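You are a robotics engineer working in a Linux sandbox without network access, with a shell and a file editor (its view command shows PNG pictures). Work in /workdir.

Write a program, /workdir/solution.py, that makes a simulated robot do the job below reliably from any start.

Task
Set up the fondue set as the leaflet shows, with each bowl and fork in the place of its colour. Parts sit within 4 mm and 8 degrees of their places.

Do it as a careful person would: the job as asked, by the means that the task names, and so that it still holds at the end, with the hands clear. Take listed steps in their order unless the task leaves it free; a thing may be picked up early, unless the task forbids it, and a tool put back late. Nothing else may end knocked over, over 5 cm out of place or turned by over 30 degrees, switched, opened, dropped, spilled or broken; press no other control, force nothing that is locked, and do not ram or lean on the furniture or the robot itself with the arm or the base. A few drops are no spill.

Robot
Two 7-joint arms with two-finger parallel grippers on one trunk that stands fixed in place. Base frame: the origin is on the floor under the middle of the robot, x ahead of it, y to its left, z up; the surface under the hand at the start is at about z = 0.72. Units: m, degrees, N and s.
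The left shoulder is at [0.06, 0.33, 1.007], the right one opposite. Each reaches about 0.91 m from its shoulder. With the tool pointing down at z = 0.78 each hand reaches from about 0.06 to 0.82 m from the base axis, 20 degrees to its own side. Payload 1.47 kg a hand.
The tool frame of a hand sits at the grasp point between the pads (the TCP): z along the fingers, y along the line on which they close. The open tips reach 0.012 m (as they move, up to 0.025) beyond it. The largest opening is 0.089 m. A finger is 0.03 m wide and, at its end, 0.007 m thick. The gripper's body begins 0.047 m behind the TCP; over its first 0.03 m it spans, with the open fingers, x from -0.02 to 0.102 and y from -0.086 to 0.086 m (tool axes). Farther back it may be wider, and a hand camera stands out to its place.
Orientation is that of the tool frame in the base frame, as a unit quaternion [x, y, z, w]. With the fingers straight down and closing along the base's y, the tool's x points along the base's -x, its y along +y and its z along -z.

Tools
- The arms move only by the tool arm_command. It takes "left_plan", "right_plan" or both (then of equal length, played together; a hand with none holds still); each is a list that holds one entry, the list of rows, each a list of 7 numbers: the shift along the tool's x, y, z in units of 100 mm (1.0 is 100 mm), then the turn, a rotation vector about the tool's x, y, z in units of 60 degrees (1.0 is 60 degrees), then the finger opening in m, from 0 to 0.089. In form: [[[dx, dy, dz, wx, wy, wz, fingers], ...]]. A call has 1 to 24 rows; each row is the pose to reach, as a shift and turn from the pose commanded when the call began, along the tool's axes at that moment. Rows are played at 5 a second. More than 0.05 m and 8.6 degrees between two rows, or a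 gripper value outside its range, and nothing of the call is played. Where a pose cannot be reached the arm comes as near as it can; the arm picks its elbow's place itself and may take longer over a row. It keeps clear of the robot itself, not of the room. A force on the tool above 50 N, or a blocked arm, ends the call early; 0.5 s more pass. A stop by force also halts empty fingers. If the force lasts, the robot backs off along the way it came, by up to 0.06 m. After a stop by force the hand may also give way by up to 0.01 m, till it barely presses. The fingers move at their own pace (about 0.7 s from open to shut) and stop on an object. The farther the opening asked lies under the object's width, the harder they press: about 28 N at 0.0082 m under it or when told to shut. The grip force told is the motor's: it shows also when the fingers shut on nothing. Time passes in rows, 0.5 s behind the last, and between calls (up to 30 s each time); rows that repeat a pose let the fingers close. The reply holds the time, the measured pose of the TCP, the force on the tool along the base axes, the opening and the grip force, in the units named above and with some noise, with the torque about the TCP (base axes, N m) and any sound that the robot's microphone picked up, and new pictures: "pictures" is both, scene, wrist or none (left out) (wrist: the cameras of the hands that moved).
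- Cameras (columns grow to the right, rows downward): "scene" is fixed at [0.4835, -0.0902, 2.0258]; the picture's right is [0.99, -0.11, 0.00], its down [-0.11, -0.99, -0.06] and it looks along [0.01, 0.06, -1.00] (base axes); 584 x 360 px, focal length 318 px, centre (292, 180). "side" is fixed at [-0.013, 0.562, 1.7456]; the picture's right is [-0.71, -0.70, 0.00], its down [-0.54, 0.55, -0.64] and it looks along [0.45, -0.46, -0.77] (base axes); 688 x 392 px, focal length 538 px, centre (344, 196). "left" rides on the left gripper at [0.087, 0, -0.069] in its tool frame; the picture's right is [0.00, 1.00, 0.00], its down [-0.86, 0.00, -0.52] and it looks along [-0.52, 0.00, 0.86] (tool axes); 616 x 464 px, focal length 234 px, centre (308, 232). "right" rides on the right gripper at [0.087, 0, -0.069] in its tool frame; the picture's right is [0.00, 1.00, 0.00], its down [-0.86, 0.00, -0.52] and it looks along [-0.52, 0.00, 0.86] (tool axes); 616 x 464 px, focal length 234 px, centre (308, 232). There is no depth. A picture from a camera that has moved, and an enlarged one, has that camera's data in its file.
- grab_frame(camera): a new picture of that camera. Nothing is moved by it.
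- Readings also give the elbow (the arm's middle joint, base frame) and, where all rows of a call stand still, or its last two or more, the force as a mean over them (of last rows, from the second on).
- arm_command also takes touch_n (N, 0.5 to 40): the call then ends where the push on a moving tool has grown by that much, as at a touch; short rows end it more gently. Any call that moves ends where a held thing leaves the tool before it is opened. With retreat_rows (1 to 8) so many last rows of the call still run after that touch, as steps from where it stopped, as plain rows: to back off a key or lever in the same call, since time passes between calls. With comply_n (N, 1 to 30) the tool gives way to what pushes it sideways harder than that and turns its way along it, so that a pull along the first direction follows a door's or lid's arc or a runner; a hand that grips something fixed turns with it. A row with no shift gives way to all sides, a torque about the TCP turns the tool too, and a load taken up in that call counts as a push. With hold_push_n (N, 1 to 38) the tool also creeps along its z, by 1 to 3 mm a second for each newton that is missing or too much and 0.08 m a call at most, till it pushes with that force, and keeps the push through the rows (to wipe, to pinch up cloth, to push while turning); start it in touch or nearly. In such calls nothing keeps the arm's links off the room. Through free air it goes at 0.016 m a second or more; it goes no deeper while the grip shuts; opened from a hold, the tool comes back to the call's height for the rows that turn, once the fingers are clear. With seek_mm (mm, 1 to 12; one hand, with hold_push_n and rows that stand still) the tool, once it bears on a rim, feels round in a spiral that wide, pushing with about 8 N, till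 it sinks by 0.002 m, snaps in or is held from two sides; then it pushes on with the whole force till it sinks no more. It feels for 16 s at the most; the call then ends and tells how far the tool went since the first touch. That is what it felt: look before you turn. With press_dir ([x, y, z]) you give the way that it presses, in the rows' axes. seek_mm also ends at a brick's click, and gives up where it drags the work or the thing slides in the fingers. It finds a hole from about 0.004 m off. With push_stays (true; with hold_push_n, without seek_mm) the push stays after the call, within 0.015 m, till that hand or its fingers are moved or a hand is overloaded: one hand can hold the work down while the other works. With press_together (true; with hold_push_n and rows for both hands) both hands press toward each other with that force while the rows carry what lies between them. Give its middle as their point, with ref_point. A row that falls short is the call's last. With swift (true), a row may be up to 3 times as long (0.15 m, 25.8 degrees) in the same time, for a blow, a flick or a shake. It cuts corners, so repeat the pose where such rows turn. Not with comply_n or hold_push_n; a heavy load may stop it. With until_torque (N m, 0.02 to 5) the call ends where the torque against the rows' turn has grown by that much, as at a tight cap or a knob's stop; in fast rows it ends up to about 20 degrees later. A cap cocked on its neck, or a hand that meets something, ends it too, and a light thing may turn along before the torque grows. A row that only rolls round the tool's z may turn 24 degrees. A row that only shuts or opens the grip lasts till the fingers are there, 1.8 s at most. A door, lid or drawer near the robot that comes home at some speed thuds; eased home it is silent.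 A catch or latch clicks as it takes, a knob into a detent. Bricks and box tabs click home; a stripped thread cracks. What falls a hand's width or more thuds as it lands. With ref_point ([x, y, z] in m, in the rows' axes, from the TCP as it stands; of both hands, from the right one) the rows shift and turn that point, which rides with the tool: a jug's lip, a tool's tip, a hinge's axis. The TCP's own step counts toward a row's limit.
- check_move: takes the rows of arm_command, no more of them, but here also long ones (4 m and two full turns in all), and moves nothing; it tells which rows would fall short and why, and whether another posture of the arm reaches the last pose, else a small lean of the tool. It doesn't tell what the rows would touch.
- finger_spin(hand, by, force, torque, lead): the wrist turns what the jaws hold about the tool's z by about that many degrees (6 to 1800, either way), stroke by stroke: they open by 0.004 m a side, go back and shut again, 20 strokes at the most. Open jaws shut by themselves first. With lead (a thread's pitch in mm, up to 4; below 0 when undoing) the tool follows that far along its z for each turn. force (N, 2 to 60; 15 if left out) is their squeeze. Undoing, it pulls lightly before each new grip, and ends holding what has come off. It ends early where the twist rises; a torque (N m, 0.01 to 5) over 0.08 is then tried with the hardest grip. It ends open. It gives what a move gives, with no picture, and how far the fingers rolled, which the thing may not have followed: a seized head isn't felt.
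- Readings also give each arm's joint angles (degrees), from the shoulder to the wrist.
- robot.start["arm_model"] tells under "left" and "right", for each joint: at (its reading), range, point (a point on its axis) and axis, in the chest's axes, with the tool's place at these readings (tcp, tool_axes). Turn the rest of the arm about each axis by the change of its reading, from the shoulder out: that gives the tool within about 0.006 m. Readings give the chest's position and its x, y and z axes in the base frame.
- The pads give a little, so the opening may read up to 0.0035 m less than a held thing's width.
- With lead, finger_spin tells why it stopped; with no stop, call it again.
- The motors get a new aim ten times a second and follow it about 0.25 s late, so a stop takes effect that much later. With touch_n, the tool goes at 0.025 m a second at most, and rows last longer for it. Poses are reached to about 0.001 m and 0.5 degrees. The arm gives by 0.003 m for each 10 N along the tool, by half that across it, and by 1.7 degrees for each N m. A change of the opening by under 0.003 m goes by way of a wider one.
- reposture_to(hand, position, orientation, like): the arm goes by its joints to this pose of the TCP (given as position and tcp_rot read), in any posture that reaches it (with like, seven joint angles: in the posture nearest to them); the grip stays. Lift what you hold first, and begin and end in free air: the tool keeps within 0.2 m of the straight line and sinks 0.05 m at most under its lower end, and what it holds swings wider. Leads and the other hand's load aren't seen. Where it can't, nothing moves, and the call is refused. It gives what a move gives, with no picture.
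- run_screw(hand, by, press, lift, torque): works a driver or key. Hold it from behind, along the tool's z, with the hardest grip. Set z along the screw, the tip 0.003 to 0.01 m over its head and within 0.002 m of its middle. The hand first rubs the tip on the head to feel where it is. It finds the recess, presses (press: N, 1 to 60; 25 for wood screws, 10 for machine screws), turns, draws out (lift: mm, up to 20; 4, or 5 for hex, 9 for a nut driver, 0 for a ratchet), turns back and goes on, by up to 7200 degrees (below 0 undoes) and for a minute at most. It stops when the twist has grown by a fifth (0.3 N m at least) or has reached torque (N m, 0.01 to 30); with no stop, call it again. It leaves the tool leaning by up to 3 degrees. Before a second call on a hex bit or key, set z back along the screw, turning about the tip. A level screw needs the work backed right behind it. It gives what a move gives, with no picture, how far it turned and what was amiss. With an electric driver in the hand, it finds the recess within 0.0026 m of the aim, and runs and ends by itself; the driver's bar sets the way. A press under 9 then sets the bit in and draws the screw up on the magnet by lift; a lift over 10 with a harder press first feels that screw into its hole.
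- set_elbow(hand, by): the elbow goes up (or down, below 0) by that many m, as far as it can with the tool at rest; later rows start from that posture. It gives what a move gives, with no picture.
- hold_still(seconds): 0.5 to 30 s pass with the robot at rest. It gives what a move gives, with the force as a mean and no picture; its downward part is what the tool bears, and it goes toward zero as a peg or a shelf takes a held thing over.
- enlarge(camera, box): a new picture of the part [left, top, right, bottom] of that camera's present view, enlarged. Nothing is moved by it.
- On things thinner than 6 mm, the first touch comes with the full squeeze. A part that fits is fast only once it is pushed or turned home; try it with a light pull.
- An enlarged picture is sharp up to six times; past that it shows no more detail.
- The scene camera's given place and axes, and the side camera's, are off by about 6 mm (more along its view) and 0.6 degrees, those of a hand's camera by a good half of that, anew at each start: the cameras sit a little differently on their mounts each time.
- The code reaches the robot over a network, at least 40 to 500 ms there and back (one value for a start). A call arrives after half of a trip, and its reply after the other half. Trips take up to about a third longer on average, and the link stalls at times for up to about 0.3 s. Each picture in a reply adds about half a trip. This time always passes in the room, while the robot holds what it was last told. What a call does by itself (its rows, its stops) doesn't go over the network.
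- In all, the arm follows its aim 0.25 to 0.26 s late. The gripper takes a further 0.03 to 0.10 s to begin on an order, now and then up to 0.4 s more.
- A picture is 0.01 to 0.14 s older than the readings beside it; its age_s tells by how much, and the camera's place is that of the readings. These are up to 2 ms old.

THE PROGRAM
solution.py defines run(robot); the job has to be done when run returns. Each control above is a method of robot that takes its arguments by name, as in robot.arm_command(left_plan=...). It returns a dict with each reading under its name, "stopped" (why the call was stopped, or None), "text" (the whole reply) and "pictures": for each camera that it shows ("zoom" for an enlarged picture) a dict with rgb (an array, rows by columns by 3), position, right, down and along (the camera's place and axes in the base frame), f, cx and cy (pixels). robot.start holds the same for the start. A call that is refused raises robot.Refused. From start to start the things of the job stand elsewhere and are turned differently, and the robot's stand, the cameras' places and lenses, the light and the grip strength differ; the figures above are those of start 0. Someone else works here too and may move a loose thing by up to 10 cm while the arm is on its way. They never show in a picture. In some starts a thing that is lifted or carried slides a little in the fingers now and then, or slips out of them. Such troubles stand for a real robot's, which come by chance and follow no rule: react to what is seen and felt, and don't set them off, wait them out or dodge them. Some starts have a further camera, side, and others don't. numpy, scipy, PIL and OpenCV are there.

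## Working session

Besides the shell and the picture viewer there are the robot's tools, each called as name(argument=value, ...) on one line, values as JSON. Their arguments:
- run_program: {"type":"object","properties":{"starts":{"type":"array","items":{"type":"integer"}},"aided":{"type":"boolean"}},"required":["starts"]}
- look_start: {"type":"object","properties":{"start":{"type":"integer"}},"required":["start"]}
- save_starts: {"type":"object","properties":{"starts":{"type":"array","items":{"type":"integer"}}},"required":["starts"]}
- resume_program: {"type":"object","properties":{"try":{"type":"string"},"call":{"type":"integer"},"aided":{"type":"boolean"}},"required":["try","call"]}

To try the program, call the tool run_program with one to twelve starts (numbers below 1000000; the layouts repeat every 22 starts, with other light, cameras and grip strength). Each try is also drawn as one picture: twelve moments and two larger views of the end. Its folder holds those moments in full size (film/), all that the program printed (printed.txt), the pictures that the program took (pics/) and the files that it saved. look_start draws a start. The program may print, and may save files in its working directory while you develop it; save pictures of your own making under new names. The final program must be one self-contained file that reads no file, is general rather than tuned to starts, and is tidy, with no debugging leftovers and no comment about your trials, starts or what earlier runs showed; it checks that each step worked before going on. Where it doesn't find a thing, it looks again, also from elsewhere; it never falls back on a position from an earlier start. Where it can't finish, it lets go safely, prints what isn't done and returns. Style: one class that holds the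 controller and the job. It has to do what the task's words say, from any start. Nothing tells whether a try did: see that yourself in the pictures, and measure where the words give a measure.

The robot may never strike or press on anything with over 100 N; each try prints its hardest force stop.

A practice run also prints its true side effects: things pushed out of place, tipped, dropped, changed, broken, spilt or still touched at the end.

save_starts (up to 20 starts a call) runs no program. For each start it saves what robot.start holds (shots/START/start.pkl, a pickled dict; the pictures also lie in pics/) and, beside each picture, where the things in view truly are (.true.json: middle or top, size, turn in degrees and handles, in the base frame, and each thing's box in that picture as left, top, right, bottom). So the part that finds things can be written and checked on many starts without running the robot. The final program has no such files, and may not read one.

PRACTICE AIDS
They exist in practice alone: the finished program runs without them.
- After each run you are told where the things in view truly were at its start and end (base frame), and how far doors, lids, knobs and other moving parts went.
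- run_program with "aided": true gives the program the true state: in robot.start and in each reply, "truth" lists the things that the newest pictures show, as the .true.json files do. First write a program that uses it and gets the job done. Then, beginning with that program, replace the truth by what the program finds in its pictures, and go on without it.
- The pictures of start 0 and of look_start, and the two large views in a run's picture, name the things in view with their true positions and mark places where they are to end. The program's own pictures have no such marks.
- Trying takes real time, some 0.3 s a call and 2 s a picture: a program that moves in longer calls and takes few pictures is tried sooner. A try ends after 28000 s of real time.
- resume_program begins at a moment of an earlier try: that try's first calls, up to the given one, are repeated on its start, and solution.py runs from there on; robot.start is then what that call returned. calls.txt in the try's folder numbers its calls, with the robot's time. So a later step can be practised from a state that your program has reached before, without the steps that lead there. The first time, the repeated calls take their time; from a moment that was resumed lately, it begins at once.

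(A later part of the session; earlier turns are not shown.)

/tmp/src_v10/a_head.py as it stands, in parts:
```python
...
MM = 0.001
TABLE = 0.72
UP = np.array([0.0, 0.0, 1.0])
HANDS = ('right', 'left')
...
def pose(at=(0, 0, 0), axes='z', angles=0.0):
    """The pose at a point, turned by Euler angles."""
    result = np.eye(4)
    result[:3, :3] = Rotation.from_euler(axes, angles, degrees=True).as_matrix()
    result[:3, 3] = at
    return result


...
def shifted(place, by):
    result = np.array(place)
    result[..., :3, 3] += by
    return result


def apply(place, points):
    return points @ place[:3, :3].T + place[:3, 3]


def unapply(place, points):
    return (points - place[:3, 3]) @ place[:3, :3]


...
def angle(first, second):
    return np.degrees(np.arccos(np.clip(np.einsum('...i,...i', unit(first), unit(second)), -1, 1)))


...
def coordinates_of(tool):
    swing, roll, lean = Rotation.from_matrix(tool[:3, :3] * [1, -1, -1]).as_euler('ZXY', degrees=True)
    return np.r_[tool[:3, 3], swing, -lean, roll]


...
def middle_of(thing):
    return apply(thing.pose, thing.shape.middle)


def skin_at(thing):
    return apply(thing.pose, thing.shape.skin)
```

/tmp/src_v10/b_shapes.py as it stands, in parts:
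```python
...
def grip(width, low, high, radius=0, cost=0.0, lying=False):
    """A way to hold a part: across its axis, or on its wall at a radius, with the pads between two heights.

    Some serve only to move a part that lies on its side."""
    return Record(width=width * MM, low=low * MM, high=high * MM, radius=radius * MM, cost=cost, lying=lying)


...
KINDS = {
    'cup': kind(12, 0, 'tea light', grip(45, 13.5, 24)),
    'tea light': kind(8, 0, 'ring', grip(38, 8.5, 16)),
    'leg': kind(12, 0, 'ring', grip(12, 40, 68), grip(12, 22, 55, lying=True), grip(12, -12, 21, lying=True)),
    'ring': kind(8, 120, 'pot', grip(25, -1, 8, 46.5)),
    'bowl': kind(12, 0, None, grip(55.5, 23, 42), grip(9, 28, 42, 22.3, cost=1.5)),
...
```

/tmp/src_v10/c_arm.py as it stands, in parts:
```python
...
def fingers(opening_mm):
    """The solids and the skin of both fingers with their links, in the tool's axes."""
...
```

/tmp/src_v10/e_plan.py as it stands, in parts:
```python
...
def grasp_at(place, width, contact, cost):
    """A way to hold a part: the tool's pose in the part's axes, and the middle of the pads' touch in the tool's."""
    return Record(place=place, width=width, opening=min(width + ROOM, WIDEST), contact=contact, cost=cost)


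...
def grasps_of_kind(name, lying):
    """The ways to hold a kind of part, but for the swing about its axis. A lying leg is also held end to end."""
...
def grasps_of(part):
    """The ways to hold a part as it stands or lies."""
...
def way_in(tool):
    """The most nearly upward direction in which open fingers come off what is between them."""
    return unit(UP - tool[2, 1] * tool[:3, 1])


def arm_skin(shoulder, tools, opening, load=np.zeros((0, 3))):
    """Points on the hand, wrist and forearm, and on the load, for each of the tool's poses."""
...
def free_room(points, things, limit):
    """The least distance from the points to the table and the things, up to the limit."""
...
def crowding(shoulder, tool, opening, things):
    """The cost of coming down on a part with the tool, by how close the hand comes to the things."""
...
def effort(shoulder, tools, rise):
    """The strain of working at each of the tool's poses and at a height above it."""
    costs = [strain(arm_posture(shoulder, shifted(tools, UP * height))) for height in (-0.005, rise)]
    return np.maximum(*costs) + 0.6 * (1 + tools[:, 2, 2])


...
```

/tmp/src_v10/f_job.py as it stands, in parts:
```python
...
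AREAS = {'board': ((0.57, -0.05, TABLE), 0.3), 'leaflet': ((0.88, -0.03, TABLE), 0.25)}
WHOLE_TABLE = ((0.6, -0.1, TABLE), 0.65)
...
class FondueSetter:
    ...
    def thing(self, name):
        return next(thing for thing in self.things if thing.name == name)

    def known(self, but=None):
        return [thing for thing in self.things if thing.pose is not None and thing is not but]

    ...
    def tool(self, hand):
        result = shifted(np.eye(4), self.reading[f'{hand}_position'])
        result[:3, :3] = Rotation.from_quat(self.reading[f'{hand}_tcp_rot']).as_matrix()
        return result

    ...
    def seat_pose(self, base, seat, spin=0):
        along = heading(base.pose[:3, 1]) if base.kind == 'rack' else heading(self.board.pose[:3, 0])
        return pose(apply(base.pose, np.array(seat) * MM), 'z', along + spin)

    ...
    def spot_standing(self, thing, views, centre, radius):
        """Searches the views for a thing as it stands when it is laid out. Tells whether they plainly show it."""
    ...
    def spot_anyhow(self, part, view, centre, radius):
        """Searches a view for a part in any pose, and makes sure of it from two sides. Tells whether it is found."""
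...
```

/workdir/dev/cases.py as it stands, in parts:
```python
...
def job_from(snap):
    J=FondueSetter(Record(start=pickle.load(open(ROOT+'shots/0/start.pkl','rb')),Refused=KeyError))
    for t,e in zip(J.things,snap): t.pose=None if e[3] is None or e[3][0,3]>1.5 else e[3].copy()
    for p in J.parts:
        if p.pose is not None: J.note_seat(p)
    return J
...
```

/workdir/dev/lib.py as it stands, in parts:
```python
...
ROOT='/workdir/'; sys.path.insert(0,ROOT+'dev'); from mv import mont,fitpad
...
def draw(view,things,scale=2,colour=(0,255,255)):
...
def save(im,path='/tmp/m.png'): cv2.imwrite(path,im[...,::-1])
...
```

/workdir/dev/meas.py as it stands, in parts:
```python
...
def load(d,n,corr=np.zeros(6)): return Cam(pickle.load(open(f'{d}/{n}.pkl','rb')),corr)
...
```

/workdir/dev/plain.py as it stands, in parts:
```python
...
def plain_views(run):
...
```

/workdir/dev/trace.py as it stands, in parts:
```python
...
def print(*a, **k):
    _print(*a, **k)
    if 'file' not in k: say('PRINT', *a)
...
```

```bash
cd /workdir && ls dev && cat dev/lib.py dev/cases.py dev/picks.py dev/plans.py && cat /tmp/mk247.py && cat dev/mkexp.py && cat runs/028_start262/printed.txt && ls runs/028_start262 && ls runs/028_start262/pics | wc -l
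```

```text
acc.py
base.py
bd.py
build.sh
cal0.pkl
cal1.pkl
cal10.pkl
cal2.pkl
cal3.pkl
cal4.pkl
cal5.pkl
cal6.pkl
cal7.pkl
cal8.pkl
cal9.pkl
cases.py
collect.py
corr0.npy
corr0R.npy
cs.py
drops.py
ends.py
esc.py
exp_head.py
fb.py
feas.py
fmt.sh
handle.py
handle2.py
hb.py
hb2.py
held.py
hz.py
kin0.py
leaf.py
leaflets.pkl
leafmosaic.py
lg.sh
lib.py
lidfit.py
m1.py
m2.py
m3.py
m4.py
m5.py
m6.py
m7.py
mb.py
meas.py
mk.sh
mkexp.py
mock.py
montage.py
mv.py
p1.py
paintbench.py
pb.py
picks.py
plain.py
plans.py
rb.py
rbs.py
refit.py
rz.py
seats.py
show.py
spin.py
stress.py
sub.py
sv.py
sv2.py
sv3.py
sv4.py
sweep.py
t1.py
t2.py
tab.py
th.py
things0.pkl
things1.pkl
things10.pkl
things2.pkl
things3.pkl
things4.pkl
things5.pkl
things6.pkl
things7.pkl
things8.pkl
things9.pkl
trace.py
tw.py
tw2.py
two.sh
v.py
vv.py
import pickle,sys,time,json,glob,os
ROOT='/workdir/'; sys.path.insert(0,ROOT+'dev'); from mv import mont,fitpad
for f in ('a_head','b_shapes','c_arm','d_sight','e_plan','f_job'): exec(compile(open(ROOT+f'src/{f}.py').read(),f,'exec'))
def body_of(tool,width):
    solids,skin=fingers(int(round(width/MM)))
    return Record(pose=tool,shape=Record(solids=solids))
def load_views(path):
    out={}
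    for p in pickle.load(open(path,'rb')):
        v=make_view(p,p['hand'],body_of(camera_pose(p)@np.linalg.inv(p['mount']),p['width'])); v.rgb=p['rgb']; v.name=p['name']; out[p['name']]=v
    return out
def draw(view,things,scale=2,colour=(0,255,255)):
    im=cv2.resize(np.ascontiguousarray(view.rgb),None,fx=scale,fy=scale,interpolation=cv2.INTER_CUBIC)
    for t in things:
        if t.pose is None: continue
        d=length(t.pose[:3,3]-view.camera[:3,3])/view.f
        P,_=outline(t,view.camera[:3,3],max(4*d,0.002),[view.body]+[o for o in things if o.pose is not None])
        for u in project(view,P):
            if np.abs(u).max()<3000: cv2.circle(im,tuple(int(x) for x in ((u+0.5)*scale-0.5)*16),16,colour,-1,cv2.LINE_AA,4)
    return im
def truth(s):
    out={}
    for ss in (s,s+22):
      for f in sorted(glob.glob(ROOT+f'shots/{ss}/pics/*.true.json')):
        for t in json.load(open(f))['things']: out[(t['name'],tuple(np.round(t['centre'],2)))]=t
    return list(out.values())
def save(im,path='/tmp/m.png'): cv2.imwrite(path,im[...,::-1])
def rectify(view,frame,xs,ys,scale=3,grid=10):
    """frame plane z=0; x range xs, y range ys (mm); picture right = +x, up = +y"""
    X,Y=np.meshgrid(np.arange(xs[0],xs[1],1/scale),np.arange(ys[1],ys[0],-1/scale))
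    im=sample(view.rgb,project(view,apply(frame,np.stack([X,Y,0*X],-1)*MM)),cv2.INTER_CUBIC)
    return im
def gridon(im,xs,ys,scale,grid=10,label=2):
    im=np.ascontiguousarray(im,np.uint8); o=im.copy()
    for x in range(int(np.ceil(xs[0]/grid))*grid,xs[1],grid):
        u=int(round((x-xs[0])*scale)); cv2.line(o,(u,0),(u,im.shape[0]),(0,255,255),1)
        if x%(grid*label)==0: cv2.putText(im,str(x),(u+1,12),0,0.4,(255,255,0),1); cv2.putText(o,str(x),(u+1,12),0,0.4,(255,255,0),1)
    for y in range(int(np.ceil(ys[0]/grid))*grid,ys[1],grid):
        v=int(round((ys[1]-y)*scale)); cv2.line(o,(0,v),(im.shape[1],v),(0,255,255),1)
        if y%(grid*label)==0: cv2.putText(im,str(y),(1,v-2),0,0.4,(255,255,0),1); cv2.putText(o,str(y),(1,v-2),0,0.4,(255,255,0),1)
    return cv2.addWeighted(im,0.75,o,0.25,0)
def calibrated(s):
    V=load_views(ROOT+f'runs/010_start{s}/views.pkl'); mounts,bp=pickle.load(open(ROOT+f'dev/cal{s}.pkl','rb'))
    for v in V.values(): v.camera=v.given@mounts[v.hand]
    return V,bp
def crop(view,thing,others=(),size=300,over=True,grow=1.5):
    c=project(view,apply(thing.pose,thing.shape.middle)); d=length(apply(thing.pose,thing.shape.middle)-view.camera[:3,3])
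    r=grow*thing.shape.reach*view.f/d; k=size/2/r
    M=np.array([[k,0,size/2-k*c[0]],[0,k,size/2-k*c[1]]])
    im=cv2.warpAffine(np.ascontiguousarray(view.rgb),M,(size,size),flags=cv2.INTER_CUBIC)
    if over:
        P,_=outline(thing,view.camera[:3,3],max(7/k*d/view.f,0.0005),[view.body,*others])
        for u in project(view,P): cv2.circle(im,tuple(int(x) for x in (M@np.r_[u,1])*16),12,(0,255,255),-1,cv2.LINE_AA,4)
    return im
def load_run(name):
    d=sorted(glob.glob(ROOT+f'runs/{name}*'),key=len)[0]; T=pickle.load(open(d+'/trace.pkl','rb')); out=[]
    for meta,f in zip(T['views'],sorted(glob.glob(d+'/pics/*_zoom.png'),key=lambda f:int(os.path.basename(f).split('_')[0]))):
        out.append((meta,f))
    return T,out
def run_view(entry,mounts=None):
    meta,f=entry; p=json.load(open(f[:-4]+'.json')); p['rgb']=np.ascontiguousarray(cv2.imread(f)[...,::-1])


    v=make_view(p,meta['hand'],body_of(meta['tool'],meta['width'])); v.rgb=p['rgb']; v.camera=v.given@(mounts[v.hand] if mounts else meta['mount']); v.meta=meta; v.file=f
    return v
def things_from(snap):
    return [Record(name=n,kind=k,colour=c,shape=SHAPES[k],pose=p,base=None,carrier=c2,seat=s2,done=False) for (n,k,c,p),(c2,s2) in zip(snap,([(None,None)]*4+[x[2:] for x in STEPS]) if len(snap)>4 else [(None,None)]*4)]
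# worlds at the moments when a dropped part had been found
exec(open('/workdir/dev/lib.py').read())
import re
def job_from(snap):
    J=FondueSetter(Record(start=pickle.load(open(ROOT+'shots/0/start.pkl','rb')),Refused=KeyError))
    for t,e in zip(J.things,snap): t.pose=None if e[3] is None or e[3][0,3]>1.5 else e[3].copy()
    for p in J.parts:
        if p.pose is not None: J.note_seat(p)
    return J
def collect(runs):
    out=[]
    for d in sorted(d for r in runs for d in glob.glob(ROOT+f'runs/{r}_start*')):
        L=open(d+'/log.txt').read().split('\n'); T=pickle.load(open(d+'/trace.pkl','rb'))['views']; old=[]
        for i,l in enumerate(L):
            m=re.match(r'\[(\d+) \d+s\] spot_anyhow (.*) True',l)
            if not m: continue
            v=[v for v in T if v['call']==int(m[1])][0]; f=v['fits'][-1]; snap=list(v['before']); snap[f[4]]=(*snap[f[4]][:3],f[2])
            e=re.search(r'err \[(.*?)\]',L[i-1]+L[i-2])
            if e and length(np.array(e[1].split(),float))>25 or any(length(f[2][:3,3]-o)<0.01 for o in old): continue
            old.append(f[2][:3,3]); out.append((d.split('/')[-1].replace('_start',' ')+':'+m[1],snap,f[4],'no hand' in L[i+1]))
    return out
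def top_view(J,part,size=300,half=0.16,extra=()):
    im=np.full((size,size,3),255,np.uint8); c=middle_of(part); px=lambda P:np.c_[-(P-c)[:,1],-(P-c)[:,0]]*size/2/half+size/2
    pts=[(p[2],p,(255,0,0) if t is part else None) for t in J.known() for p in apply(t.pose,np.vstack([skin_of(s,0.003) for s in t.shape.solids])) if length((p-c)[:2])<half*1.5]
    pts.sort(key=lambda e:e[0]+(e[2] is not None)); U=px(np.array([e[1] for e in pts])).astype(int)
    for (z,p,col),u in zip(pts,U): g=int(np.clip(235-(z-.72)*1800,0,255)); cv2.circle(im,tuple(map(int,u)),2,col or (g,g,g),-1)
    for P,col in extra:
        for u in px(P).astype(int): cv2.circle(im,tuple(map(int,u)),1,col,-1)
    return im
def sheet(ims,n=5):
    while len(ims)%n: ims.append(0*ims[0])
    save(np.vstack([np.hstack([cv2.rectangle(i,(0,0),i.shape[1::-1],(0,0,255),1) for i in ims[k:k+n]]) for k in range(0,len(ims),n)]))
if __name__=='__main__':
    C=collect(sys.argv[1:]); pickle.dump(C,open('/tmp/cases.pkl','wb')); ims=[]
    for name,snap,i,bad in C:
        if bad:
            J=job_from(snap); im=top_view(J,J.things[i],260); cv2.putText(im,f'{name[2:]} t{angle(J.things[i].pose[:3,2],UP):.0f} z{middle_of(J.things[i])[2]:.3f}',(3,14),0,0.5,(0,0,255),1); ims.append(im)
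    print(len(C),len(ims)); sheet(ims)
# usage: picks.py half kinds... -- which recorded fallen parts have any feasible pick
src=open('/workdir/dev/cases.py').read(); exec(src[:src.index("if __name__")])
C=pickle.load(open('/tmp/cases.pkl','rb')); half=int(sys.argv[1]); n=0; t0=time.time()
BAD='8:314 46:830 48:1077 49:496 50:836 54:1285 56:590 137:378 140:527 148:354 151:1506 151:1633 51:777 53:1671 140:343 140:488 151:1551 135:1288'.split()
KINDS['fork'].grips=KINDS['fork'].grips+(grip(13,140,173,lying=True),grip(13,100,133,lying=True),grip(8.4,50,83,lying=True),grip(4,10,43,lying=True),grip(4,-12,21,lying=True))
for name,snap,i,_ in [c for c in C if c[0].split()[1] in BAD][half::2]:
    J=job_from(snap); p=J.things[i]; p.pose=shifted(p.pose,UP*max(0,TABLE-skin_at(p)[:,2].min())); G0=KINDS[p.kind].grips; res=[]
    for g in G0:
        KINDS[p.kind].grips=(g,); grasps_of_kind.cache_clear(); G=grasps_of(p); T=p.pose@np.array([x.place for x in G]); k=[0,0]
        for sh in J.shoulders.values():
            e=effort(sh,T,0.05)
            for x,t,c in zip(G,T,e):
                if np.isfinite(c):
                    k[0]+=np.isfinite(crowding(sh,t,x.opening,J.known())); k[1]+=np.isfinite(crowding(sh,t,x.opening-0.005,J.known()))
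        res.append(f'{g.low*1000:.0f}:{k[0]}/{k[1]}')
    KINDS[p.kind].grips=G0
    print(name,p.kind,f't{angle(p.pose[:3,2],UP):.0f}',len(G),*res,flush=True)
# usage: plans.py half kinds... -- plans for the recorded fallen parts
src=open('/workdir/dev/cases.py').read(); exec(src[:src.index("if __name__")])
C=pickle.load(open('/tmp/cases.pkl','rb')); half=int(sys.argv[1]); bad=[]; n=0; t0=time.time()
for name,snap,i,_ in [c for c in C if c[1][c[2]][1] in sys.argv[2:]][half::2]:
    J=job_from(snap); p=J.things[i]
    if p.pose is None or p.base: continue
    p.pose=shifted(p.pose,UP*max(0,TABLE-skin_at(p)[:,2].min())); n+=1; t1=time.time()
    try:
        m=J.plan(p); J.openings[m.hand]=m.grasp.opening; J.reading={**J.reading,m.hand+'_width':m.grasp.opening}; flag=''
        if J.way(m.hand,PARKING[m.hand],J.above(p,m.grasp)) is None: flag+='!go'
        A=shifted(p.pose@m.grasp.place,UP*(HOVER+0.02)); B=shifted(m.goal.pose@m.grasp.place,UP*(m.goal.depth+HOVER))
        J.load=Record(part=p,hand=m.hand,grasp=m.grasp); J.openings[m.hand]=0; J.reading={**J.reading,m.hand+'_width':m.grasp.width}
        if J.way(m.hand,A,B) is None and J.way(m.hand,A,PARKING[m.hand]) is None: flag+='!carry'
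        if flag: bad.append(f'{name[1:]}:{p.kind[0]}{flag}')
        if time.time()-t1>15: print('slow',name,round(time.time()-t1))
    except RuntimeError as e: bad.append(f'{name[1:]}:{p.kind[0]}')
print(n,'cases',len(bad),'bad',f'{time.time()-t0:.0f}s',*bad)
src=open('/workdir/dev/plain.py').read(); exec(src[:src.index("if __name__")])
J,fs,mk=plain_views('025_start247')
views=[mk(f,h) for f,h in zip(fs,['right']*4+['left']*3)]
for t in map(J.thing,('leaflet','rack')): assert J.spot_standing(t,views,*AREAS.get(t.kind,WHOLE_TABLE))
for p in J.parts: p.base=J.thing(p.carrier); p.pose=J.seat_pose(p.base,p.seat)
os.makedirs('/workdir/runs/999_start247/pics',exist_ok=True)
for h in HANDS: os.system(f'cp /workdir/runs/025_start247/pics/000_{h}.json /workdir/runs/999_start247/pics/')
pickle.dump(dict(views=[dict(call=1,hand='left'),dict(call=2,hand='right')],end=[(t.name,t.kind,t.colour,t.pose) for t in J.things],mounts=J.mounts),open('/workdir/runs/999_start247/trace.pkl','wb'))
# usage: mkexp.py run call body.py -> /tmp/exp.py : restores the job's state of that moment, then runs body(J)
import pickle,sys,numpy as np
T=pickle.load(open(f'/workdir/runs/{sys.argv[1]}/trace.pkl','rb')); c=int(sys.argv[2]); V=T['views']
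v=next((v for v in V if v['call']>c),None); snap=v['before'] if v else T['end']; hand=[v for v in V if v['call']<=c][-1]['hand']
S=pickle.load(open('/workdir/shots/0/start.pkl','rb'))
z=[v for v in V if v['call']<=c]
import json,glob,os
def first_pic(h):
    i=[k for k,v in enumerate(V) if v['hand']==h][0]
    return i
lens={h:json.load(open(glob.glob(f'/workdir/runs/{sys.argv[1]}/pics/000_{h}.json')[0])) for h in ('left','right')}
print(f'''
_SNAP={[None if e[3] is None else e[3].tolist() for e in snap]}
_MOUNTS={ {h:m.tolist() for h,m in T['mounts'].items()} }
_MODEL={S['arm_model']!r}
{open(sys.argv[3]).read()}
def run(robot):
    pics={{h:robot.grab_frame(camera=h)['pictures'][h] for h in HANDS}}
    start={{**robot.hold_still(seconds=0.5),'pictures':pics,'arm_model':_MODEL}}
    P=Proxy(robot); P.__dict__['start']=start
    J=_state.job=FondueSetter(P); J.mounts={{h:np.array(m) for h,m in _MOUNTS.items()}}; J.active={hand!r}
    for t,p in zip(J.things,_SNAP): t.pose=None if p is None else np.array(p)
    for p in J.parts:
        if p.pose is not None: J.note_seat(p)
    try: body(J)
    except Exception: say(traceback.format_exc()); _print(traceback.format_exc()[-600:])
    finally: pickle.dump(dict(views=_views,end=snapshot(J),mounts=J.mounts),open('trace.pkl','wb'))
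''')
Setback: the grip on the green bowl missed.
Setback: the green bowl is not where it was.
Setback: the yellow fork slipped out of the fingers.
Setback: no hand can bring the yellow fork to its place.
Setback: no hand can bring the yellow fork to its place.
Setback: no hand can bring the yellow fork to its place.
Setback: no hand can bring the yellow fork to its place.
Setback: no hand can bring the yellow fork to its place.
Setback: no hand can bring the yellow fork to its place.
Setback: no hand can bring the yellow fork to its place.
Setback: no hand can bring the yellow fork to its place.
Not done: yellow fork.
calls.txt
film
film.png
pics
printed.txt
solution.py
284
```

```bash
cd /workdir && export OMP_NUM_THREADS=1 OPENBLAS_NUM_THREADS=1 && awk 'NR>300' runs/028_start262/calls.txt | cut -c1-110 | sed -n 1,50p; ls runs/028_start262/pics/*_zoom.png | sed 's/.*\///' | sort -n | sed -n '88,104p' | tr '\n' ' '; cat dev/trace.py | head -80
```

```text
301 741.9 s arm_command
302 742.0 s enlarge
303 747.8 s arm_command
304 749.7 s arm_command
305 749.8 s enlarge
306 759.1 s arm_command
307 760.5 s arm_command
308 760.7 s enlarge
309 762.3 s arm_command
310 762.4 s enlarge
311 764.3 s arm_command
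312 767.0 s arm_command
313 768.5 s arm_command
314 773.8 s arm_command
315 776.9 s arm_command
316 779.0 s arm_command
317 779.1 s enlarge
318 791.2 s arm_command
319 791.4 s enlarge
320 797.0 s arm_command
321 798.5 s arm_command
322 798.6 s enlarge
323 815.7 s arm_command
324 815.9 s enlarge
325 827.4 s arm_command
326 827.6 s enlarge
327 833.2 s arm_command
328 834.7 s arm_command
329 834.8 s enlarge
330 853.1 s arm_command
331 853.3 s enlarge
332 864.2 s arm_command
333 864.4 s enlarge
334 870.0 s arm_command
335 871.5 s arm_command
336 871.6 s enlarge
337 888.5 s arm_command
338 888.7 s enlarge
339 901.7 s arm_command
340 901.9 s enlarge
341 907.5 s arm_command
342 908.9 s arm_command
343 909.3 s enlarge
344 929.9 s arm_command
345 931.8 s arm_command
346 933.6 s set_elbow
347 939.1 s arm_command
348 940.2 s arm_command
349 940.4 s enlarge
350 946.0 s arm_command
340_zoom.png 343_zoom.png 347_zoom.png 349_zoom.png 356_zoom.png 358_zoom.png 361_zoom.png 364_zoom.png 366_zoom.png 369_zoom.png 371_zoom.png 374_zoom.png 377_zoom.png 379_zoom.png 381_zoom.png 384_zoom.png 391_zoom.png 

# ======== development trace (not part of the final program)
import pickle, time, traceback
_log = open('log.txt', 'w'); _views = []; _state = Record(truth=[], calls=0, job=None, t0=time.time())
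def say(*a): print(f"[{_state.calls} {_state.job.reading.get('time_s', 0):.0f}s]", *a, file=_log, flush=True)
_NAMES = {'cup': 'candle cup', 'tea light': 'tea light', 'ring': 'pot ring', 'pot': 'fondue pot', 'lid': 'fondue lid', 'leg': 'stand leg', 'board': 'fondue board'}
def true_of(t):
    n = _NAMES.get(t.kind, f'{t.colour} dip bowl' if t.kind == 'bowl' else f'{t.colour} fondue fork')
    c = [x for x in _state.truth if x['name'] == n]
    return min(c, key=lambda x: length(np.array(x['centre']) - apply(t.pose, t.shape.middle))) if c and t.pose is not None else None
def versus(t):
    if t.pose is None: return 'lost'
    x = true_of(t); s = f"{apply(t.pose, t.shape.middle).round(4)} tilt {angle(t.pose[:3, 2], UP):.1f} yaw {heading(t.pose[:3, 0]):.1f}"
    if x: s += f" | err {((apply(t.pose, t.shape.middle) - x['centre']) / MM).round(1)} true tilt {x['tilt']} yaw {x['yaw']}"
    return s
class Proxy:
    def __init__(s, r): s._r = r
    def __getattr__(s, n):
        f = getattr(s._r, n)
        if n in ('start', 'Refused'): return f
        def g(**k):
            _state.calls += 1
            try: r = f(**k)
            except s._r.Refused as e: say('REFUSED', n, e); raise
            if r.get('truth') is not None and r.get('pictures'): _state.truth = r['truth']
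            if n == 'arm_command':
                h = 'right' if 'right_plan' in k else 'left'; J = _state.job; T0 = J.tool(h); row = k[h + '_plan'][0][-1]
                want = T0 @ nudge(np.r_[np.array(row[:3]) * 0.1, np.radians(row[3:6]) * 60]); old = J.reading; J.reading = r; T = J.tool(h); J.reading = old
                q = np.array(r[h + '_joint angles']); nat = arm_posture(J.shoulders[h], T[None]).joints[0]
                say(f"   {h[0]} n{len(k[h + '_plan'][0])} {'T%g' % k['touch_n'] if 'touch_n' in k else ''}{'SEEK' if 'seek_mm' in k else ''} at {coordinates_of(T)[:3].round(4)} {coordinates_of(T)[3:].round(1)} miss {((T[:3, 3] - want[:3, 3]) / MM).round(1)} {length(turn_of(between(T, want))):.1f} w {r[h + '_width'] / MM:.1f} F {r[h + '_ft_force']} el {length(np.array(r[h + '_elbow']) - arm_posture(J.shoulders[h], T[None]).elbow[0]) / MM:.0f}",
                    ('STOP ' + str(r['stopped'])) if r['stopped'] else '', *[f'{a}={b}' for a, b in r.items() if 'sound' in a or 'heard' in a], q.round().tolist() if r['stopped'] and 'touch' not in r['stopped'] else '')
                if not r['stopped'] and 'seek_mm' not in k and length(T[:3, 3] - want[:3, 3]) > 0.008: say('SHORT', r['text'][:300].replace(chr(10), ' '), q.round().tolist())
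            elif n == 'set_elbow':
                h = k['hand']; J = _state.job; T0 = J.tool(h); old = J.reading; J.reading = r; T = J.tool(h); J.reading = old; nat = arm_posture(J.shoulders[h], T[None]).elbow[0]
                say('   set_elbow', round(k['by'], 3), r['stopped'], f"el {length(old[h + '_elbow'] - nat) / MM:.0f} -> {length(r[h + '_elbow'] - nat) / MM:.0f} tool moved {length(T[:3, 3] - T0[:3, 3]) / MM:.1f}")
            elif n != 'enlarge': say('  ', n, r['stopped'])
            return r
        return g
def wrap(name, after=None, before=None):
    f = getattr(FondueSetter, name)
    def g(self, *a, **k):
        if before: before(self, *a, **k)
        r = f(self, *a, **k)
        if after: after(self, r, *a, **k)
        return r
    setattr(FondueSetter, name, g)
def snapshot(J): return [(t.name, t.kind, t.colour, None if t.pose is None else t.pose.copy()) for t in J.things]
def after_view(J, v, hand, *pts):
    v.call = _state.calls
    _views.append(dict(call=_state.calls, hand=hand, mount=J.mounts[hand].copy(), tool=v.body.pose, width=J.reading[hand + '_width'], before=snapshot(J), truth=_state.truth, fits=[], held=J.load.part.name if J.load else None))
wrap('view', after_view)
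_accept = FondueSetter.accept
def accept(J, t, found, least=SURE):
    p0 = t.pose; r = _accept(J, t, found, least)
    moved = '' if p0 is None else ((apply(found.pose, t.shape.middle) - apply(p0, t.shape.middle)) / MM).round(1)
    say('accept', t.name, 'OK' if r else 'FAILED', f'{found.sure:.2f} moved {moved}', versus(found))
    if _views: _views[-1]['fits'].append((t.name, found.pose if p0 is None else p0, found.pose, found.sure, [i for i, x in enumerate(J.things) if x is t][0]))
    return r
FondueSetter.accept = accept
wrap('note_seat', lambda J, r, t: say('seat', t.name, t.base and t.base.name, t.done) if t.base else None)
wrap('spot_standing', lambda J, r, t, *a, **k: None if r else say('spot_standing', t.name, r))
wrap('spot_anyhow', lambda J, r, t, *a, **k: say('spot_anyhow', t.name, r, f'cpu {time.process_time():.0f}'))
wrap('plan', lambda J, m, p, *a, **k: say('PLAN', p.name, m.hand, f"lean {coordinates_of(m.grasp.place)[4]:.0f} width {m.grasp.width / MM:.0f} cost {m.cost:.2f} to {(m.goal.base.name, m.goal.seat, m.goal.spin) if m.goal.base else m.goal.pose[:3, 3].round(3)} cpu {time.process_time():.0f}"))
wrap('set_in', lambda J, r, seated, d: say('set_in', r, f'left {(J.tool(J.load.hand)[2, 3] - seated[2, 3]) / MM:.1f}'))
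wrap('survey', lambda J, r: say('mounts', [np.r_[m[:3, 3] / MM, turn_of(m)].round(2) for m in J.mounts.values()], f'cpu {time.process_time():.0f}'))
wrap('measure_spin', lambda J, r, f: say('SPIN', f.name, versus(f)))
wrap('set_up', lambda J, r, p: say('DONE', p.name))
_print = print
def print(*a, **k):
    _print(*a, **k)
    if 'file' not in k: say('PRINT', *a)
def run(robot):
    J = _state.job = FondueSetter(Proxy(robot))
    try: J.work(); verdict(J)
    except Exception: say(traceback.format_exc()); _print(traceback.format_exc()[-600:])
    finally:
        pickle.dump(dict(views=_views, end=snapshot(J), mounts=J.mounts), open('trace.pkl', 'wb')); say(f'real {time.time() - _state.t0:.0f}s cpu {time.process_time():.0f}s')
def verdict(J):
    _state.calls += 1; T = J.robot._r.grab_frame(camera='scene').get('truth')
```

```bash
cd /workdir && export OMP_NUM_THREADS=1 OPENBLAS_NUM_THREADS=1 && cat > /tmp/mk262.py <<'E'
src=open('/workdir/dev/plain.py').read(); exec(src[:src.index("if __name__")])
J,fs,mk=plain_views('028_start262')
views=[mk(f,h) for f,h in zip(fs,['right']*4+['left']*3)]
for t in map(J.thing,('leaflet','rack')): assert J.spot_standing(t,views,*AREAS.get(t.kind,WHOLE_TABLE))
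for p in J.parts:
    if p.kind in('pot','lid'): print(p.name,J.spot_standing(p,views,*WHOLE_TABLE))
for p in J.parts:
    if p.kind in ('pot','lid') or p.name in('yellow fork','red fork'): continue
    p.base=J.thing(p.carrier); p.pose=J.seat_pose(p.base,p.seat); p.done=True
J.spot_standing(J.thing('red fork'),views+[mk(f,'left') for f in fs[13:15]],*WHOLE_TABLE); print('red fork',J.thing('red fork').pose is not None)
print(J.spot_standing(J.thing('tray'),views,(*middle_of(J.thing('pot'))[:2],TABLE),0.2))
byn={int(os.path.basename(f).split('_')[0]):f for f in fs}
fork=J.thing('yellow fork')
for hand in ('left',):
    it=iter([mk(byn[n],hand) for n in (322,324)]); J.look_at=lambda *a,**k: next(it)
    print(J.spot_anyhow(fork,mk(byn[319],hand),(0.561,0.165,0.74),0.2))
print(middle_of(fork),coordinates_of(fork.pose), fork.pose[:3,2])
os.makedirs('/workdir/runs/999_start262/pics',exist_ok=True)
for h in HANDS: os.system(f'cp /workdir/runs/028_start262/pics/000_{h}.json /workdir/runs/999_start262/pics/')
pickle.dump(dict(views=[dict(call=1,hand='right'),dict(call=2,hand='left')],end=[(t.name,t.kind,t.colour,t.pose) for t in J.things],mounts=J.mounts),open('/workdir/runs/999_start262/trace.pkl','wb'))
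V=[mk(byn[n],'left') for n in (322,324)]
ims=[cv2.resize(draw(v,J.known(),2),(700,530)) for v in V]
save(np.hstack(ims))
E
python /tmp/mk262.py
```

```text
pot True
lid True
red fork True
True
FalseTraceback (most recent call last):
  File "/tmp/mk262.py", line 17, in <module>
    print(middle_of(fork),coordinates_of(fork.pose), fork.pose[:3,2])
          ~~~~~~~~~^^^^^^
  File "a_head", line 249, in middle_of
  File "a_head", line 51, in apply
TypeError: 'NoneType' object is not subscriptable
```

```bash
cd /workdir && export OMP_NUM_THREADS=1 OPENBLAS_NUM_THREADS=1 && for n in 317 319 322 324 326 329 331 333; do python -c "
import json;p=json.load(open('runs/028_start262/pics/${n}_zoom.json'));print($n,{k:(v if not isinstance(v,list) else [round(x,3) for x in v]) for k,v in p.items() if k not in('right','down')})"; done
```

```text
317 {'position': [0.568, -0.091, 0.985], 'along': [-0.023, 0.002, -1.0], 'f': 1867.7, 'cx': 280.0, 'cy': 856.0, 'age_s': 0.111}
319 {'position': [0.537, -0.14, 0.969], 'along': [0.147, 0.059, -0.987], 'f': 1747.2, 'cx': 304.3, 'cy': 823.2, 'age_s': 0.111}
322 {'position': [0.636, 0.12, 1.075], 'along': [-0.125, 0.154, -0.98], 'f': 1444.3, 'cx': 601.9, 'cy': 191.8, 'age_s': 0.106}
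324 {'position': [0.676, 0.155, 1.055], 'along': [-0.126, 0.153, -0.98], 'f': 1321.0, 'cx': 285.4, 'cy': 164.1, 'age_s': 0.091}
331 {'position': [0.666, -0.101, 1.106], 'along': [-0.108, 0.16, -0.981], 'f': 573.1, 'cx': 309.2, 'cy': 171.9, 'age_s': 0.113}Traceback (most recent call last):
  File "<string>", line 2, in <module>
    import json;p=json.load(open('runs/028_start262/pics/326_zoom.json'));print(326,{k:(v if not isinstance(v,list) else [round(x,3) for x in v]) for k,v in p.items() if k not in('right','down')})
                            ~~~~^^^^^^^^^^^^^^^^^^^^^^^^^^^^^^^^^^^^^^^^
FileNotFoundError: [Errno 2] No such file or directory: 'runs/028_start262/pics/326_zoom.json'
Traceback (most recent call last):
  File "<string>", line 2, in <module>
    import json;p=json.load(open('runs/028_start262/pics/329_zoom.json'));print(329,{k:(v if not isinstance(v,list) else [round(x,3) for x in v]) for k,v in p.items() if k not in('right','down')})
                            ~~~~^^^^^^^^^^^^^^^^^^^^^^^^^^^^^^^^^^^^^^^^
FileNotFoundError: [Errno 2] No such file or directory: 'runs/028_start262/pics/329_zoom.json'
Traceback (most recent call last):
  File "<string>", line 2, in <module>
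    import json;p=json.load(open('runs/028_start262/pics/333_zoom.json'));print(333,{k:(v if not isinstance(v,list) else [round(x,3) for x in v]) for k,v in p.items() if k not in('right','down')})
                            ~~~~^^^^^^^^^^^^^^^^^^^^^^^^^^^^^^^^^^^^^^^^
FileNotFoundError: [Errno 2] No such file or directory: 'runs/028_start262/pics/333_zoom.json'
```

```bash
cd /workdir && export OMP_NUM_THREADS=1 OPENBLAS_NUM_THREADS=1 && python - <<'E'
import json,glob,os
fs=sorted(glob.glob('runs/028_start262/pics/*_zoom.json'),key=lambda f:int(os.path.basename(f).split('_')[0]))
for i,f in list(enumerate(fs))[84:106]:
    p=json.load(open(f)); print(i,os.path.basename(f),[round(x,3) for x in p['position']],[round(x,2) for x in p['along']],p['f'])
E
grep -n enlarge runs/028_start262/calls.txt | sed -n '85,106p' | tr '\n' ';'
```

```text
84 331_zoom.json [0.666, -0.101, 1.106] [-0.11, 0.16, -0.98] 573.1
85 336_zoom.json [0.665, -0.099, 1.06] [-0.11, 0.16, -0.98] 1321.0
86 338_zoom.json [0.707, -0.07, 1.082] [-0.11, 0.16, -0.98] 1463.8
87 340_zoom.json [0.577, 0.061, 1.023] [0.07, -0.13, -0.99] 2043.8
88 343_zoom.json [0.558, -0.118, 0.969] [0.12, 0.1, -0.99] 1775.8
89 347_zoom.json [0.691, 0.274, 1.062] [-0.34, 0.12, -0.93] 1274.4
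90 349_zoom.json [0.707, 0.322, 1.043] [-0.34, 0.13, -0.93] 1164.8
91 356_zoom.json [0.523, 0.217, 1.123] [-0.19, 0.05, -0.98] 355.2
92 358_zoom.json [0.549, 0.225, 0.962] [-0.0, 0.02, -1.0] 356.3
93 361_zoom.json [0.515, 0.125, 0.962] [-0.02, -0.01, -1.0] 356.3
94 364_zoom.json [0.591, 0.153, 1.124] [-0.34, 0.11, -0.93] 363.5
95 366_zoom.json [0.547, 0.228, 0.962] [-0.01, 0.02, -1.0] 361.1
96 369_zoom.json [0.513, 0.123, 0.963] [-0.01, -0.02, -1.0] 357.5
97 371_zoom.json [0.595, 0.153, 1.123] [-0.35, 0.11, -0.93] 364.7
98 374_zoom.json [0.549, 0.226, 0.979] [-0.0, 0.02, -1.0] 359.9
99 377_zoom.json [0.515, 0.123, 0.978] [-0.02, -0.02, -1.0] 357.5
100 379_zoom.json [0.591, 0.154, 1.123] [-0.34, 0.11, -0.93] 366.0
101 381_zoom.json [0.549, 0.225, 0.964] [-0.0, 0.02, -1.0] 356.3
102 384_zoom.json [0.514, 0.124, 0.963] [-0.02, -0.01, -1.0] 356.3
103 391_zoom.json [0.527, 0.127, 1.098] [0.03, -0.15, -0.99] 359.9
104 393_zoom.json [0.464, -0.033, 1.119] [-0.02, -0.01, -1.0] 347.2
105 395_zoom.json [0.692, 0.175, 1.063] [-0.34, 0.12, -0.93] 1305.1
293:293 724.6 s enlarge;298:298 736.8 s enlarge;300:300 739.0 s enlarge;302:302 742.0 s enlarge;305:305 749.8 s enlarge;308:308 760.7 s enlarge;310:310 762.4 s enlarge;317:317 779.1 s enlarge;319:319 791.4 s enlarge;322:322 798.6 s enlarge;324:324 815.9 s enlarge;326:326 827.6 s enlarge;329:329 834.8 s enlarge;331:331 853.3 s enlarge;333:333 864.4 s enlarge;336:336 871.6 s enlarge;338:338 888.7 s enlarge;340:340 901.9 s enlarge;343:343 909.3 s enlarge;349:349 940.4 s enlarge;351:351 946.1 s enlarge;353:353 953.6 s enlarge;
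```

```bash
cd /workdir && export OMP_NUM_THREADS=1 OPENBLAS_NUM_THREADS=1 && sed -i "s/(322,324)/(358,361)/g; s/byn\[319\]/byn[356]/; s/for hand in ('left',):/for hand in ('right',):/; s/mk(byn\[n\],'left')/mk(byn[n],'right')/" /tmp/mk262.py && python /tmp/mk262.py
```

```text
pot True
lid True
red fork True
True
True
[0.55609543 0.16085288 0.73195147] [  0.63103309   0.18172234   0.7376796   13.9265881  -85.48267123
 -21.18538306] [-0.96073933 -0.26755719 -0.07343765]
```

View /tmp/m.png

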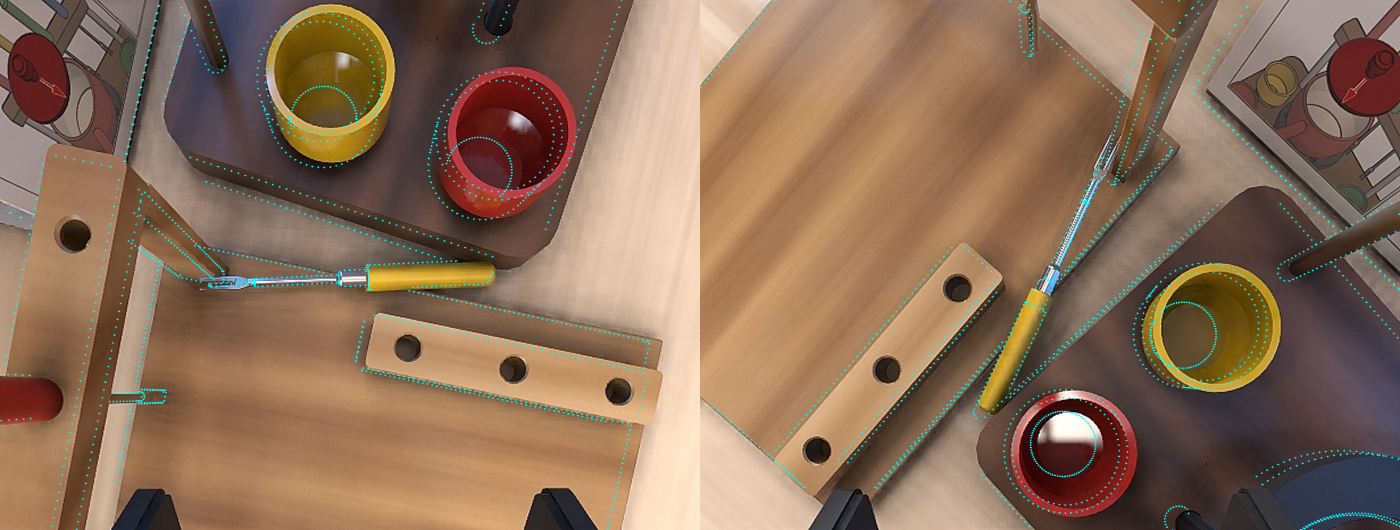

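```bash
cd /workdir && export OMP_NUM_THREADS=1 OPENBLAS_NUM_THREADS=1 && sed -i "s/for hand in ('right',):/for hand in ('left',):/; s/mk(byn\[n\],'right')/mk(byn[n],'left')/" /tmp/mk262.py && python /tmp/mk262.py && cat > /tmp/p262.py <<'E'
src=open('/workdir/dev/cases.py').read(); exec(src[:src.index("if __name__")])
J=job_from(pickle.load(open(ROOT+'runs/999_start262/trace.pkl','rb'))['end']); p=J.thing('yellow fork')
G0=KINDS['fork'].grips
def parts(sh,tool,opening,things):
    heights = np.array([0, 0.012, 0.025, 0.045, 0.07, 0.1])
    points = arm_skin(sh, shifted(np.tile(tool, (6, 1, 1)), heights[:, None] * way_in(tool)), opening)
    tips = points[0, :len(fingers(round(opening / MM))[1])]
    tips[:, 2] = np.maximum(tips[:, 2], tips[:, 2].min() + 7 * MM)
    w=lambda P:min((free_room(P,[t],0.02),t.name) for t in things)
    return w(tips),w(points[0,len(tips):]),w(points[1:,len(tips):]),w(points[1:,:len(tips)])
for g in G0+(grip(13,100,133,lying=True),grip(8.4,60,93,lying=True),grip(4,45,78,lying=True)):
    KINDS['fork'].grips=(g,); grasps_of_kind.cache_clear(); G=grasps_of(p); T=p.pose@np.array([x.place for x in G]); R=[]
    for h,sh in J.shoulders.items():
        e=effort(sh,T,0.05)
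        for x,t,c in zip(G,T,e):
            if np.isfinite(c):
                q=parts(sh,t,x.opening,J.known()); R.append((min(q[0][0]-0.002,q[1][0]-0.003,q[2][0]-0.003,q[3][0]-0.002),h,coordinates_of(t)[3:].round(),round(c,1),q))
    R.sort(key=lambda r:-r[0]); print('grip',g.low,len(G),len(R))
    for r in R[:3]: print('  %.1f'%(r[0]*1000),*r[1:4],[(round(a*1000,1),n) for a,n in r[4]])
E
python /tmp/p262.py
```

```text
pot True
lid True
red fork True
True
True
[0.56076141 0.16473147 0.73793964] [  0.63545546   0.18547462   0.74657214  -6.60587628 -67.02352317
 -73.52957236] [-0.95761606 -0.26593785 -0.1106731 ]
grip 0.12 140 121
  -9.1 left [ 13. -13. -20.] 0.1 [(np.float64(-7.1), 'board'), (np.float64(2.0), 'rack'), (np.float64(-3.6), 'rack'), (np.float64(-1.0), 'red bowl')]
  -9.4 left [ 13. -23. -20.] 0.1 [(np.float64(-7.4), 'board'), (np.float64(-0.1), 'rack'), (np.float64(-5.7), 'rack'), (np.float64(-0.4), 'red bowl')]
  -9.5 left [ 14. -34. -10.] 0.1 [(np.float64(-7.5), 'board'), (np.float64(-4.0), 'rack'), (np.float64(-6.5), 'rack'), (np.float64(-2.4), 'board')]
grip 0.08 140 113
  -4.3 left [ 18. -23.  20.] 0.1 [(np.float64(-2.3), 'rack'), (np.float64(0.6), 'rack'), (np.float64(-0.1), 'rack'), (np.float64(0.6), 'yellow bowl')]
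  -4.6 left [-162.  -47.  -20.] 0.8 [(np.float64(-2.4), 'rack'), (np.float64(-1.6), 'red bowl'), (np.float64(-0.2), 'red bowl'), (np.float64(-1.8), 'red bowl')]
  -4.7 left [18. 47. 20.] 0.8 [(np.float64(-2.4), 'rack'), (np.float64(-1.7), 'red bowl'), (np.float64(1.1), 'red bowl'), (np.float64(-1.8), 'red bowl')]
grip 0.034 140 95
  0.7 right [-164.   -6.   -0.] 1.3 [(np.float64(2.7), 'rack'), (np.float64(7.1), 'rack'), (np.float64(18.5), 'rack'), (np.float64(7.7), 'rack')]
  0.7 left [-164.   -6.   -0.] 0.6 [(np.float64(2.7), 'rack'), (np.float64(7.1), 'rack'), (np.float64(18.5), 'rack'), (np.float64(7.7), 'rack')]
  0.4 right [16. 26.  0.] 0.3 [(np.float64(2.4), 'rack'), (np.float64(15.0), 'yellow bowl'), (20.0, 'blue bowl'), (np.float64(7.4), 'yellow fork')]
grip 0.01 140 88
  -2.1 right [ 13.  47. -20.] 0.5 [(np.float64(-0.1), 'rack'), (np.float64(8.1), 'rack'), (np.float64(19.6), 'rack'), (np.float64(-0.1), 'rack')]
  -2.4 right [ 14.  46. -10.] 0.6 [(np.float64(-0.4), 'rack'), (np.float64(9.7), 'yellow bowl'), (np.float64(16.9), 'red bowl'), (np.float64(-0.1), 'rack')]
  -2.5 right [16. 46.  0.] 1.1 [(np.float64(-0.5), 'rack'), (np.float64(1.6), 'yellow bowl'), (np.float64(6.7), 'yellow bowl'), (np.float64(-0.5), 'rack')]
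grip 0.1 140 115
  -7.2 left [-163.   24.  -10.] 0.7 [(np.float64(-5.2), 'board'), (np.float64(2.2), 'rack'), (np.float64(6.6), 'rack'), (np.float64(-0.5), 'board')]
  -7.5 left [ 18. -23.  20.] 0.1 [(np.float64(-5.5), 'board'), (np.float64(-4.0), 'rack'), (np.float64(-4.0), 'rack'), (np.float64(-1.6), 'board')]
  -7.5 left [-162.   23.  -20.] 0.5 [(np.float64(-5.5), 'board'), (np.float64(1.4), 'yellow bowl'), (np.float64(6.4), 'rack'), (np.float64(-1.6), 'board')]
grip 0.06 140 104
  -0.7 right [-166.   -6.   10.] 1.1 [(np.float64(1.3), 'rack'), (20.0, 'blue bowl'), (20.0, 'blue bowl'), (np.float64(1.6), 'rack')]
  -1.0 right [-164.   -6.   -0.] 0.8 [(np.float64(1.0), 'rack'), (np.float64(20.0), 'blue bowl'), (20.0, 'blue bowl'), (np.float64(2.4), 'rack')]
  -1.0 left [-164.   -6.   -0.] 0.6 [(np.float64(1.0), 'rack'), (20.0, 'blue bowl'), (20.0, 'blue bowl'), (np.float64(2.4), 'rack')]
grip 0.045 140 102
  0.4 right [16. 26.  0.] 0.3 [(np.float64(2.4), 'rack'), (np.float64(15.1), 'red bowl'), (20.0, 'blue bowl'), (np.float64(5.4), 'yellow fork')]
  0.4 right [-164.  -26.   -0.] 0.4 [(np.float64(2.4), 'rack'), (np.float64(8.8), 'red bowl'), (np.float64(20.0), 'blue bowl'), (np.float64(5.4), 'yellow fork')]
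  0.4 left [16. 26.  0.] 1.0 [(np.float64(2.4), 'rack'), (np.float64(15.1), 'red bowl'), (20.0, 'blue bowl'), (np.float64(5.4), 'yellow fork')]
```

```bash
cd /workdir && export OMP_NUM_THREADS=1 OPENBLAS_NUM_THREADS=1 && cat dev/two.sh && python - <<'E'
import pickle,collections
C=pickle.load(open('/tmp/cases.pkl','rb')); print(len(C),collections.Counter(c[1][c[2]][1] for c in C))
T=pickle.load(open('/workdir/runs/999_start262/trace.pkl','rb'))['end']
if not any('262' in c[0] for c in C):
    C.append(('028 262:324',T,[i for i,t in enumerate(T) if t[0]=='yellow fork'][0],True)); pickle.dump(C,open('/tmp/cases.pkl','wb'))
E
cat > dev/picks2.py <<'E'
# usage: picks2.py half kinds... -- number of feasible picks of the recorded fallen parts under several relaxations
src=open('/workdir/dev/cases.py').read(); exec(src[:src.index("if __name__")])
C=pickle.load(open('/tmp/cases.pkl','rb')); half=int(sys.argv[1]); vertical=way_in
def count(J,p,G,less=0,stop=3):
    k=0
    if not G: return 0
    T=p.pose@np.array([x.place for x in G])
    for sh in J.shoulders.values():
        for x,t,c in zip(G,T,effort(sh,T,0.05)):
            if np.isfinite(c) and np.isfinite(crowding(sh,t,x.opening-less,J.known())):
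                k+=1
                if k>=stop: return k
    return k
def shallow(p,G):
    out=[]
    for x in G:
        t=p.pose@x.place; c=unapply(p.pose,apply(t,x.contact)); floor=apply(p.pose,c*UP)[2]-max(0.004,x.width/2)
        sunk=max(0,floor-apply(t,fingers(round(x.width/MM))[1])[:,2].min())
        out.append(grasp_at(shifted(x.place,p.pose[2,:3]*sunk),x.width,x.contact,x.cost) if abs(x.place[2,1])<0.9 else x)
    return out
for name,snap,i,_ in [c for c in C if c[1][c[2]][1] in sys.argv[2:]][half::2]:
    J=job_from(snap); p=J.things[i]
    if p.pose is None or p.base: continue
    p.pose=shifted(p.pose,UP*max(0,TABLE-skin_at(p)[:,2].min())); G=grasps_of(p); way_in=vertical
    base=count(J,p,G)
    if base>=3: continue
    S=shallow(p,G); r=[count(J,p,S),count(J,p,S,0.006)]
    way_in=lambda tool:-tool[:3,2]; r+=[count(J,p,S),count(J,p,S,0.006)]
    print(name,p.kind,f't{angle(p.pose[:3,2],UP):.0f} z{middle_of(p)[2]:.3f} n{len(G)} base',base,'shallow/narrow/slant/both',*r,flush=True)
E
time dev/two.sh dev/picks2.py fork leg
```

```text
#!/bin/bash
# usage: two.sh script args...  -- runs script 0 args and script 1 args side by side
cd /workdir; export OMP_NUM_THREADS=1 OPENBLAS_NUM_THREADS=1; s=$1; shift
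(timeout 570 python $s 0 "$@" > /tmp/a.txt 2>&1 & timeout 570 python $s 1 "$@" > /tmp/b.txt 2>&1; wait); cat /tmp/a.txt /tmp/b.txt
190 Counter({'fork': 58, 'bowl': 50, 'leg': 33, 'tray': 15, 'ring': 9, 'cup': 9, 'tea light': 7, 'pot': 6, 'lid': 3})
016 8:314 fork t90 z0.727 n600 base 0 shallow/narrow/slant/both 0 0 0 0
017 48:1077 fork t88 z0.750 n584 base 0 shallow/narrow/slant/both 0 0 0 0
017 49:104 leg t97 z0.730 n438 base 0 shallow/narrow/slant/both 0 0 0 0
017 49:496 fork t89 z0.727 n600 base 0 shallow/narrow/slant/both 0 0 0 0
017 56:590 fork t90 z0.750 n600 base 0 shallow/narrow/slant/both 0 0 0 0
024 135:1107 leg t90 z0.749 n484 base 0 shallow/narrow/slant/both 0 0 3 3
024 135:1157 leg t90 z0.749 n484 base 2 shallow/narrow/slant/both 2 2 3 3
024 140:527 fork t94 z0.736 n560 base 0 shallow/narrow/slant/both 0 0 0 0
024 140:632 fork t87 z0.728 n560 base 0 shallow/narrow/slant/both 0 0 0 0
024 148:354 fork t93 z0.731 n560 base 0 shallow/narrow/slant/both 3 3 3 3
024 151:1506 fork t90 z0.726 n600 base 0 shallow/narrow/slant/both 0 0 0 0
024 151:1633 fork t92 z0.737 n568 base 0 shallow/narrow/slant/both 0 0 0 0
017 51:777 fork t90 z0.750 n600 base 0 shallow/narrow/slant/both 0 0 0 0
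017 53:1671 fork t90 z0.726 n600 base 0 shallow/narrow/slant/both 0 0 0 0
024 135:1084 leg t89 z0.751 n484 base 1 shallow/narrow/slant/both 1 1 3 3
024 135:1182 leg t89 z0.750 n484 base 0 shallow/narrow/slant/both 0 0 3 3
024 140:343 fork t84 z0.729 n560 base 0 shallow/narrow/slant/both 0 0 0 0
024 140:488 fork t90 z0.734 n600 base 0 shallow/narrow/slant/both 0 0 0 0
024 140:539 fork t90 z0.727 n600 base 0 shallow/narrow/slant/both 0 0 0 0
024 151:1551 fork t96 z0.742 n560 base 0 shallow/narrow/slant/both 3 3 3 3
real	0m37.749s
user	0m59.837s
sys	0m0.139s
```

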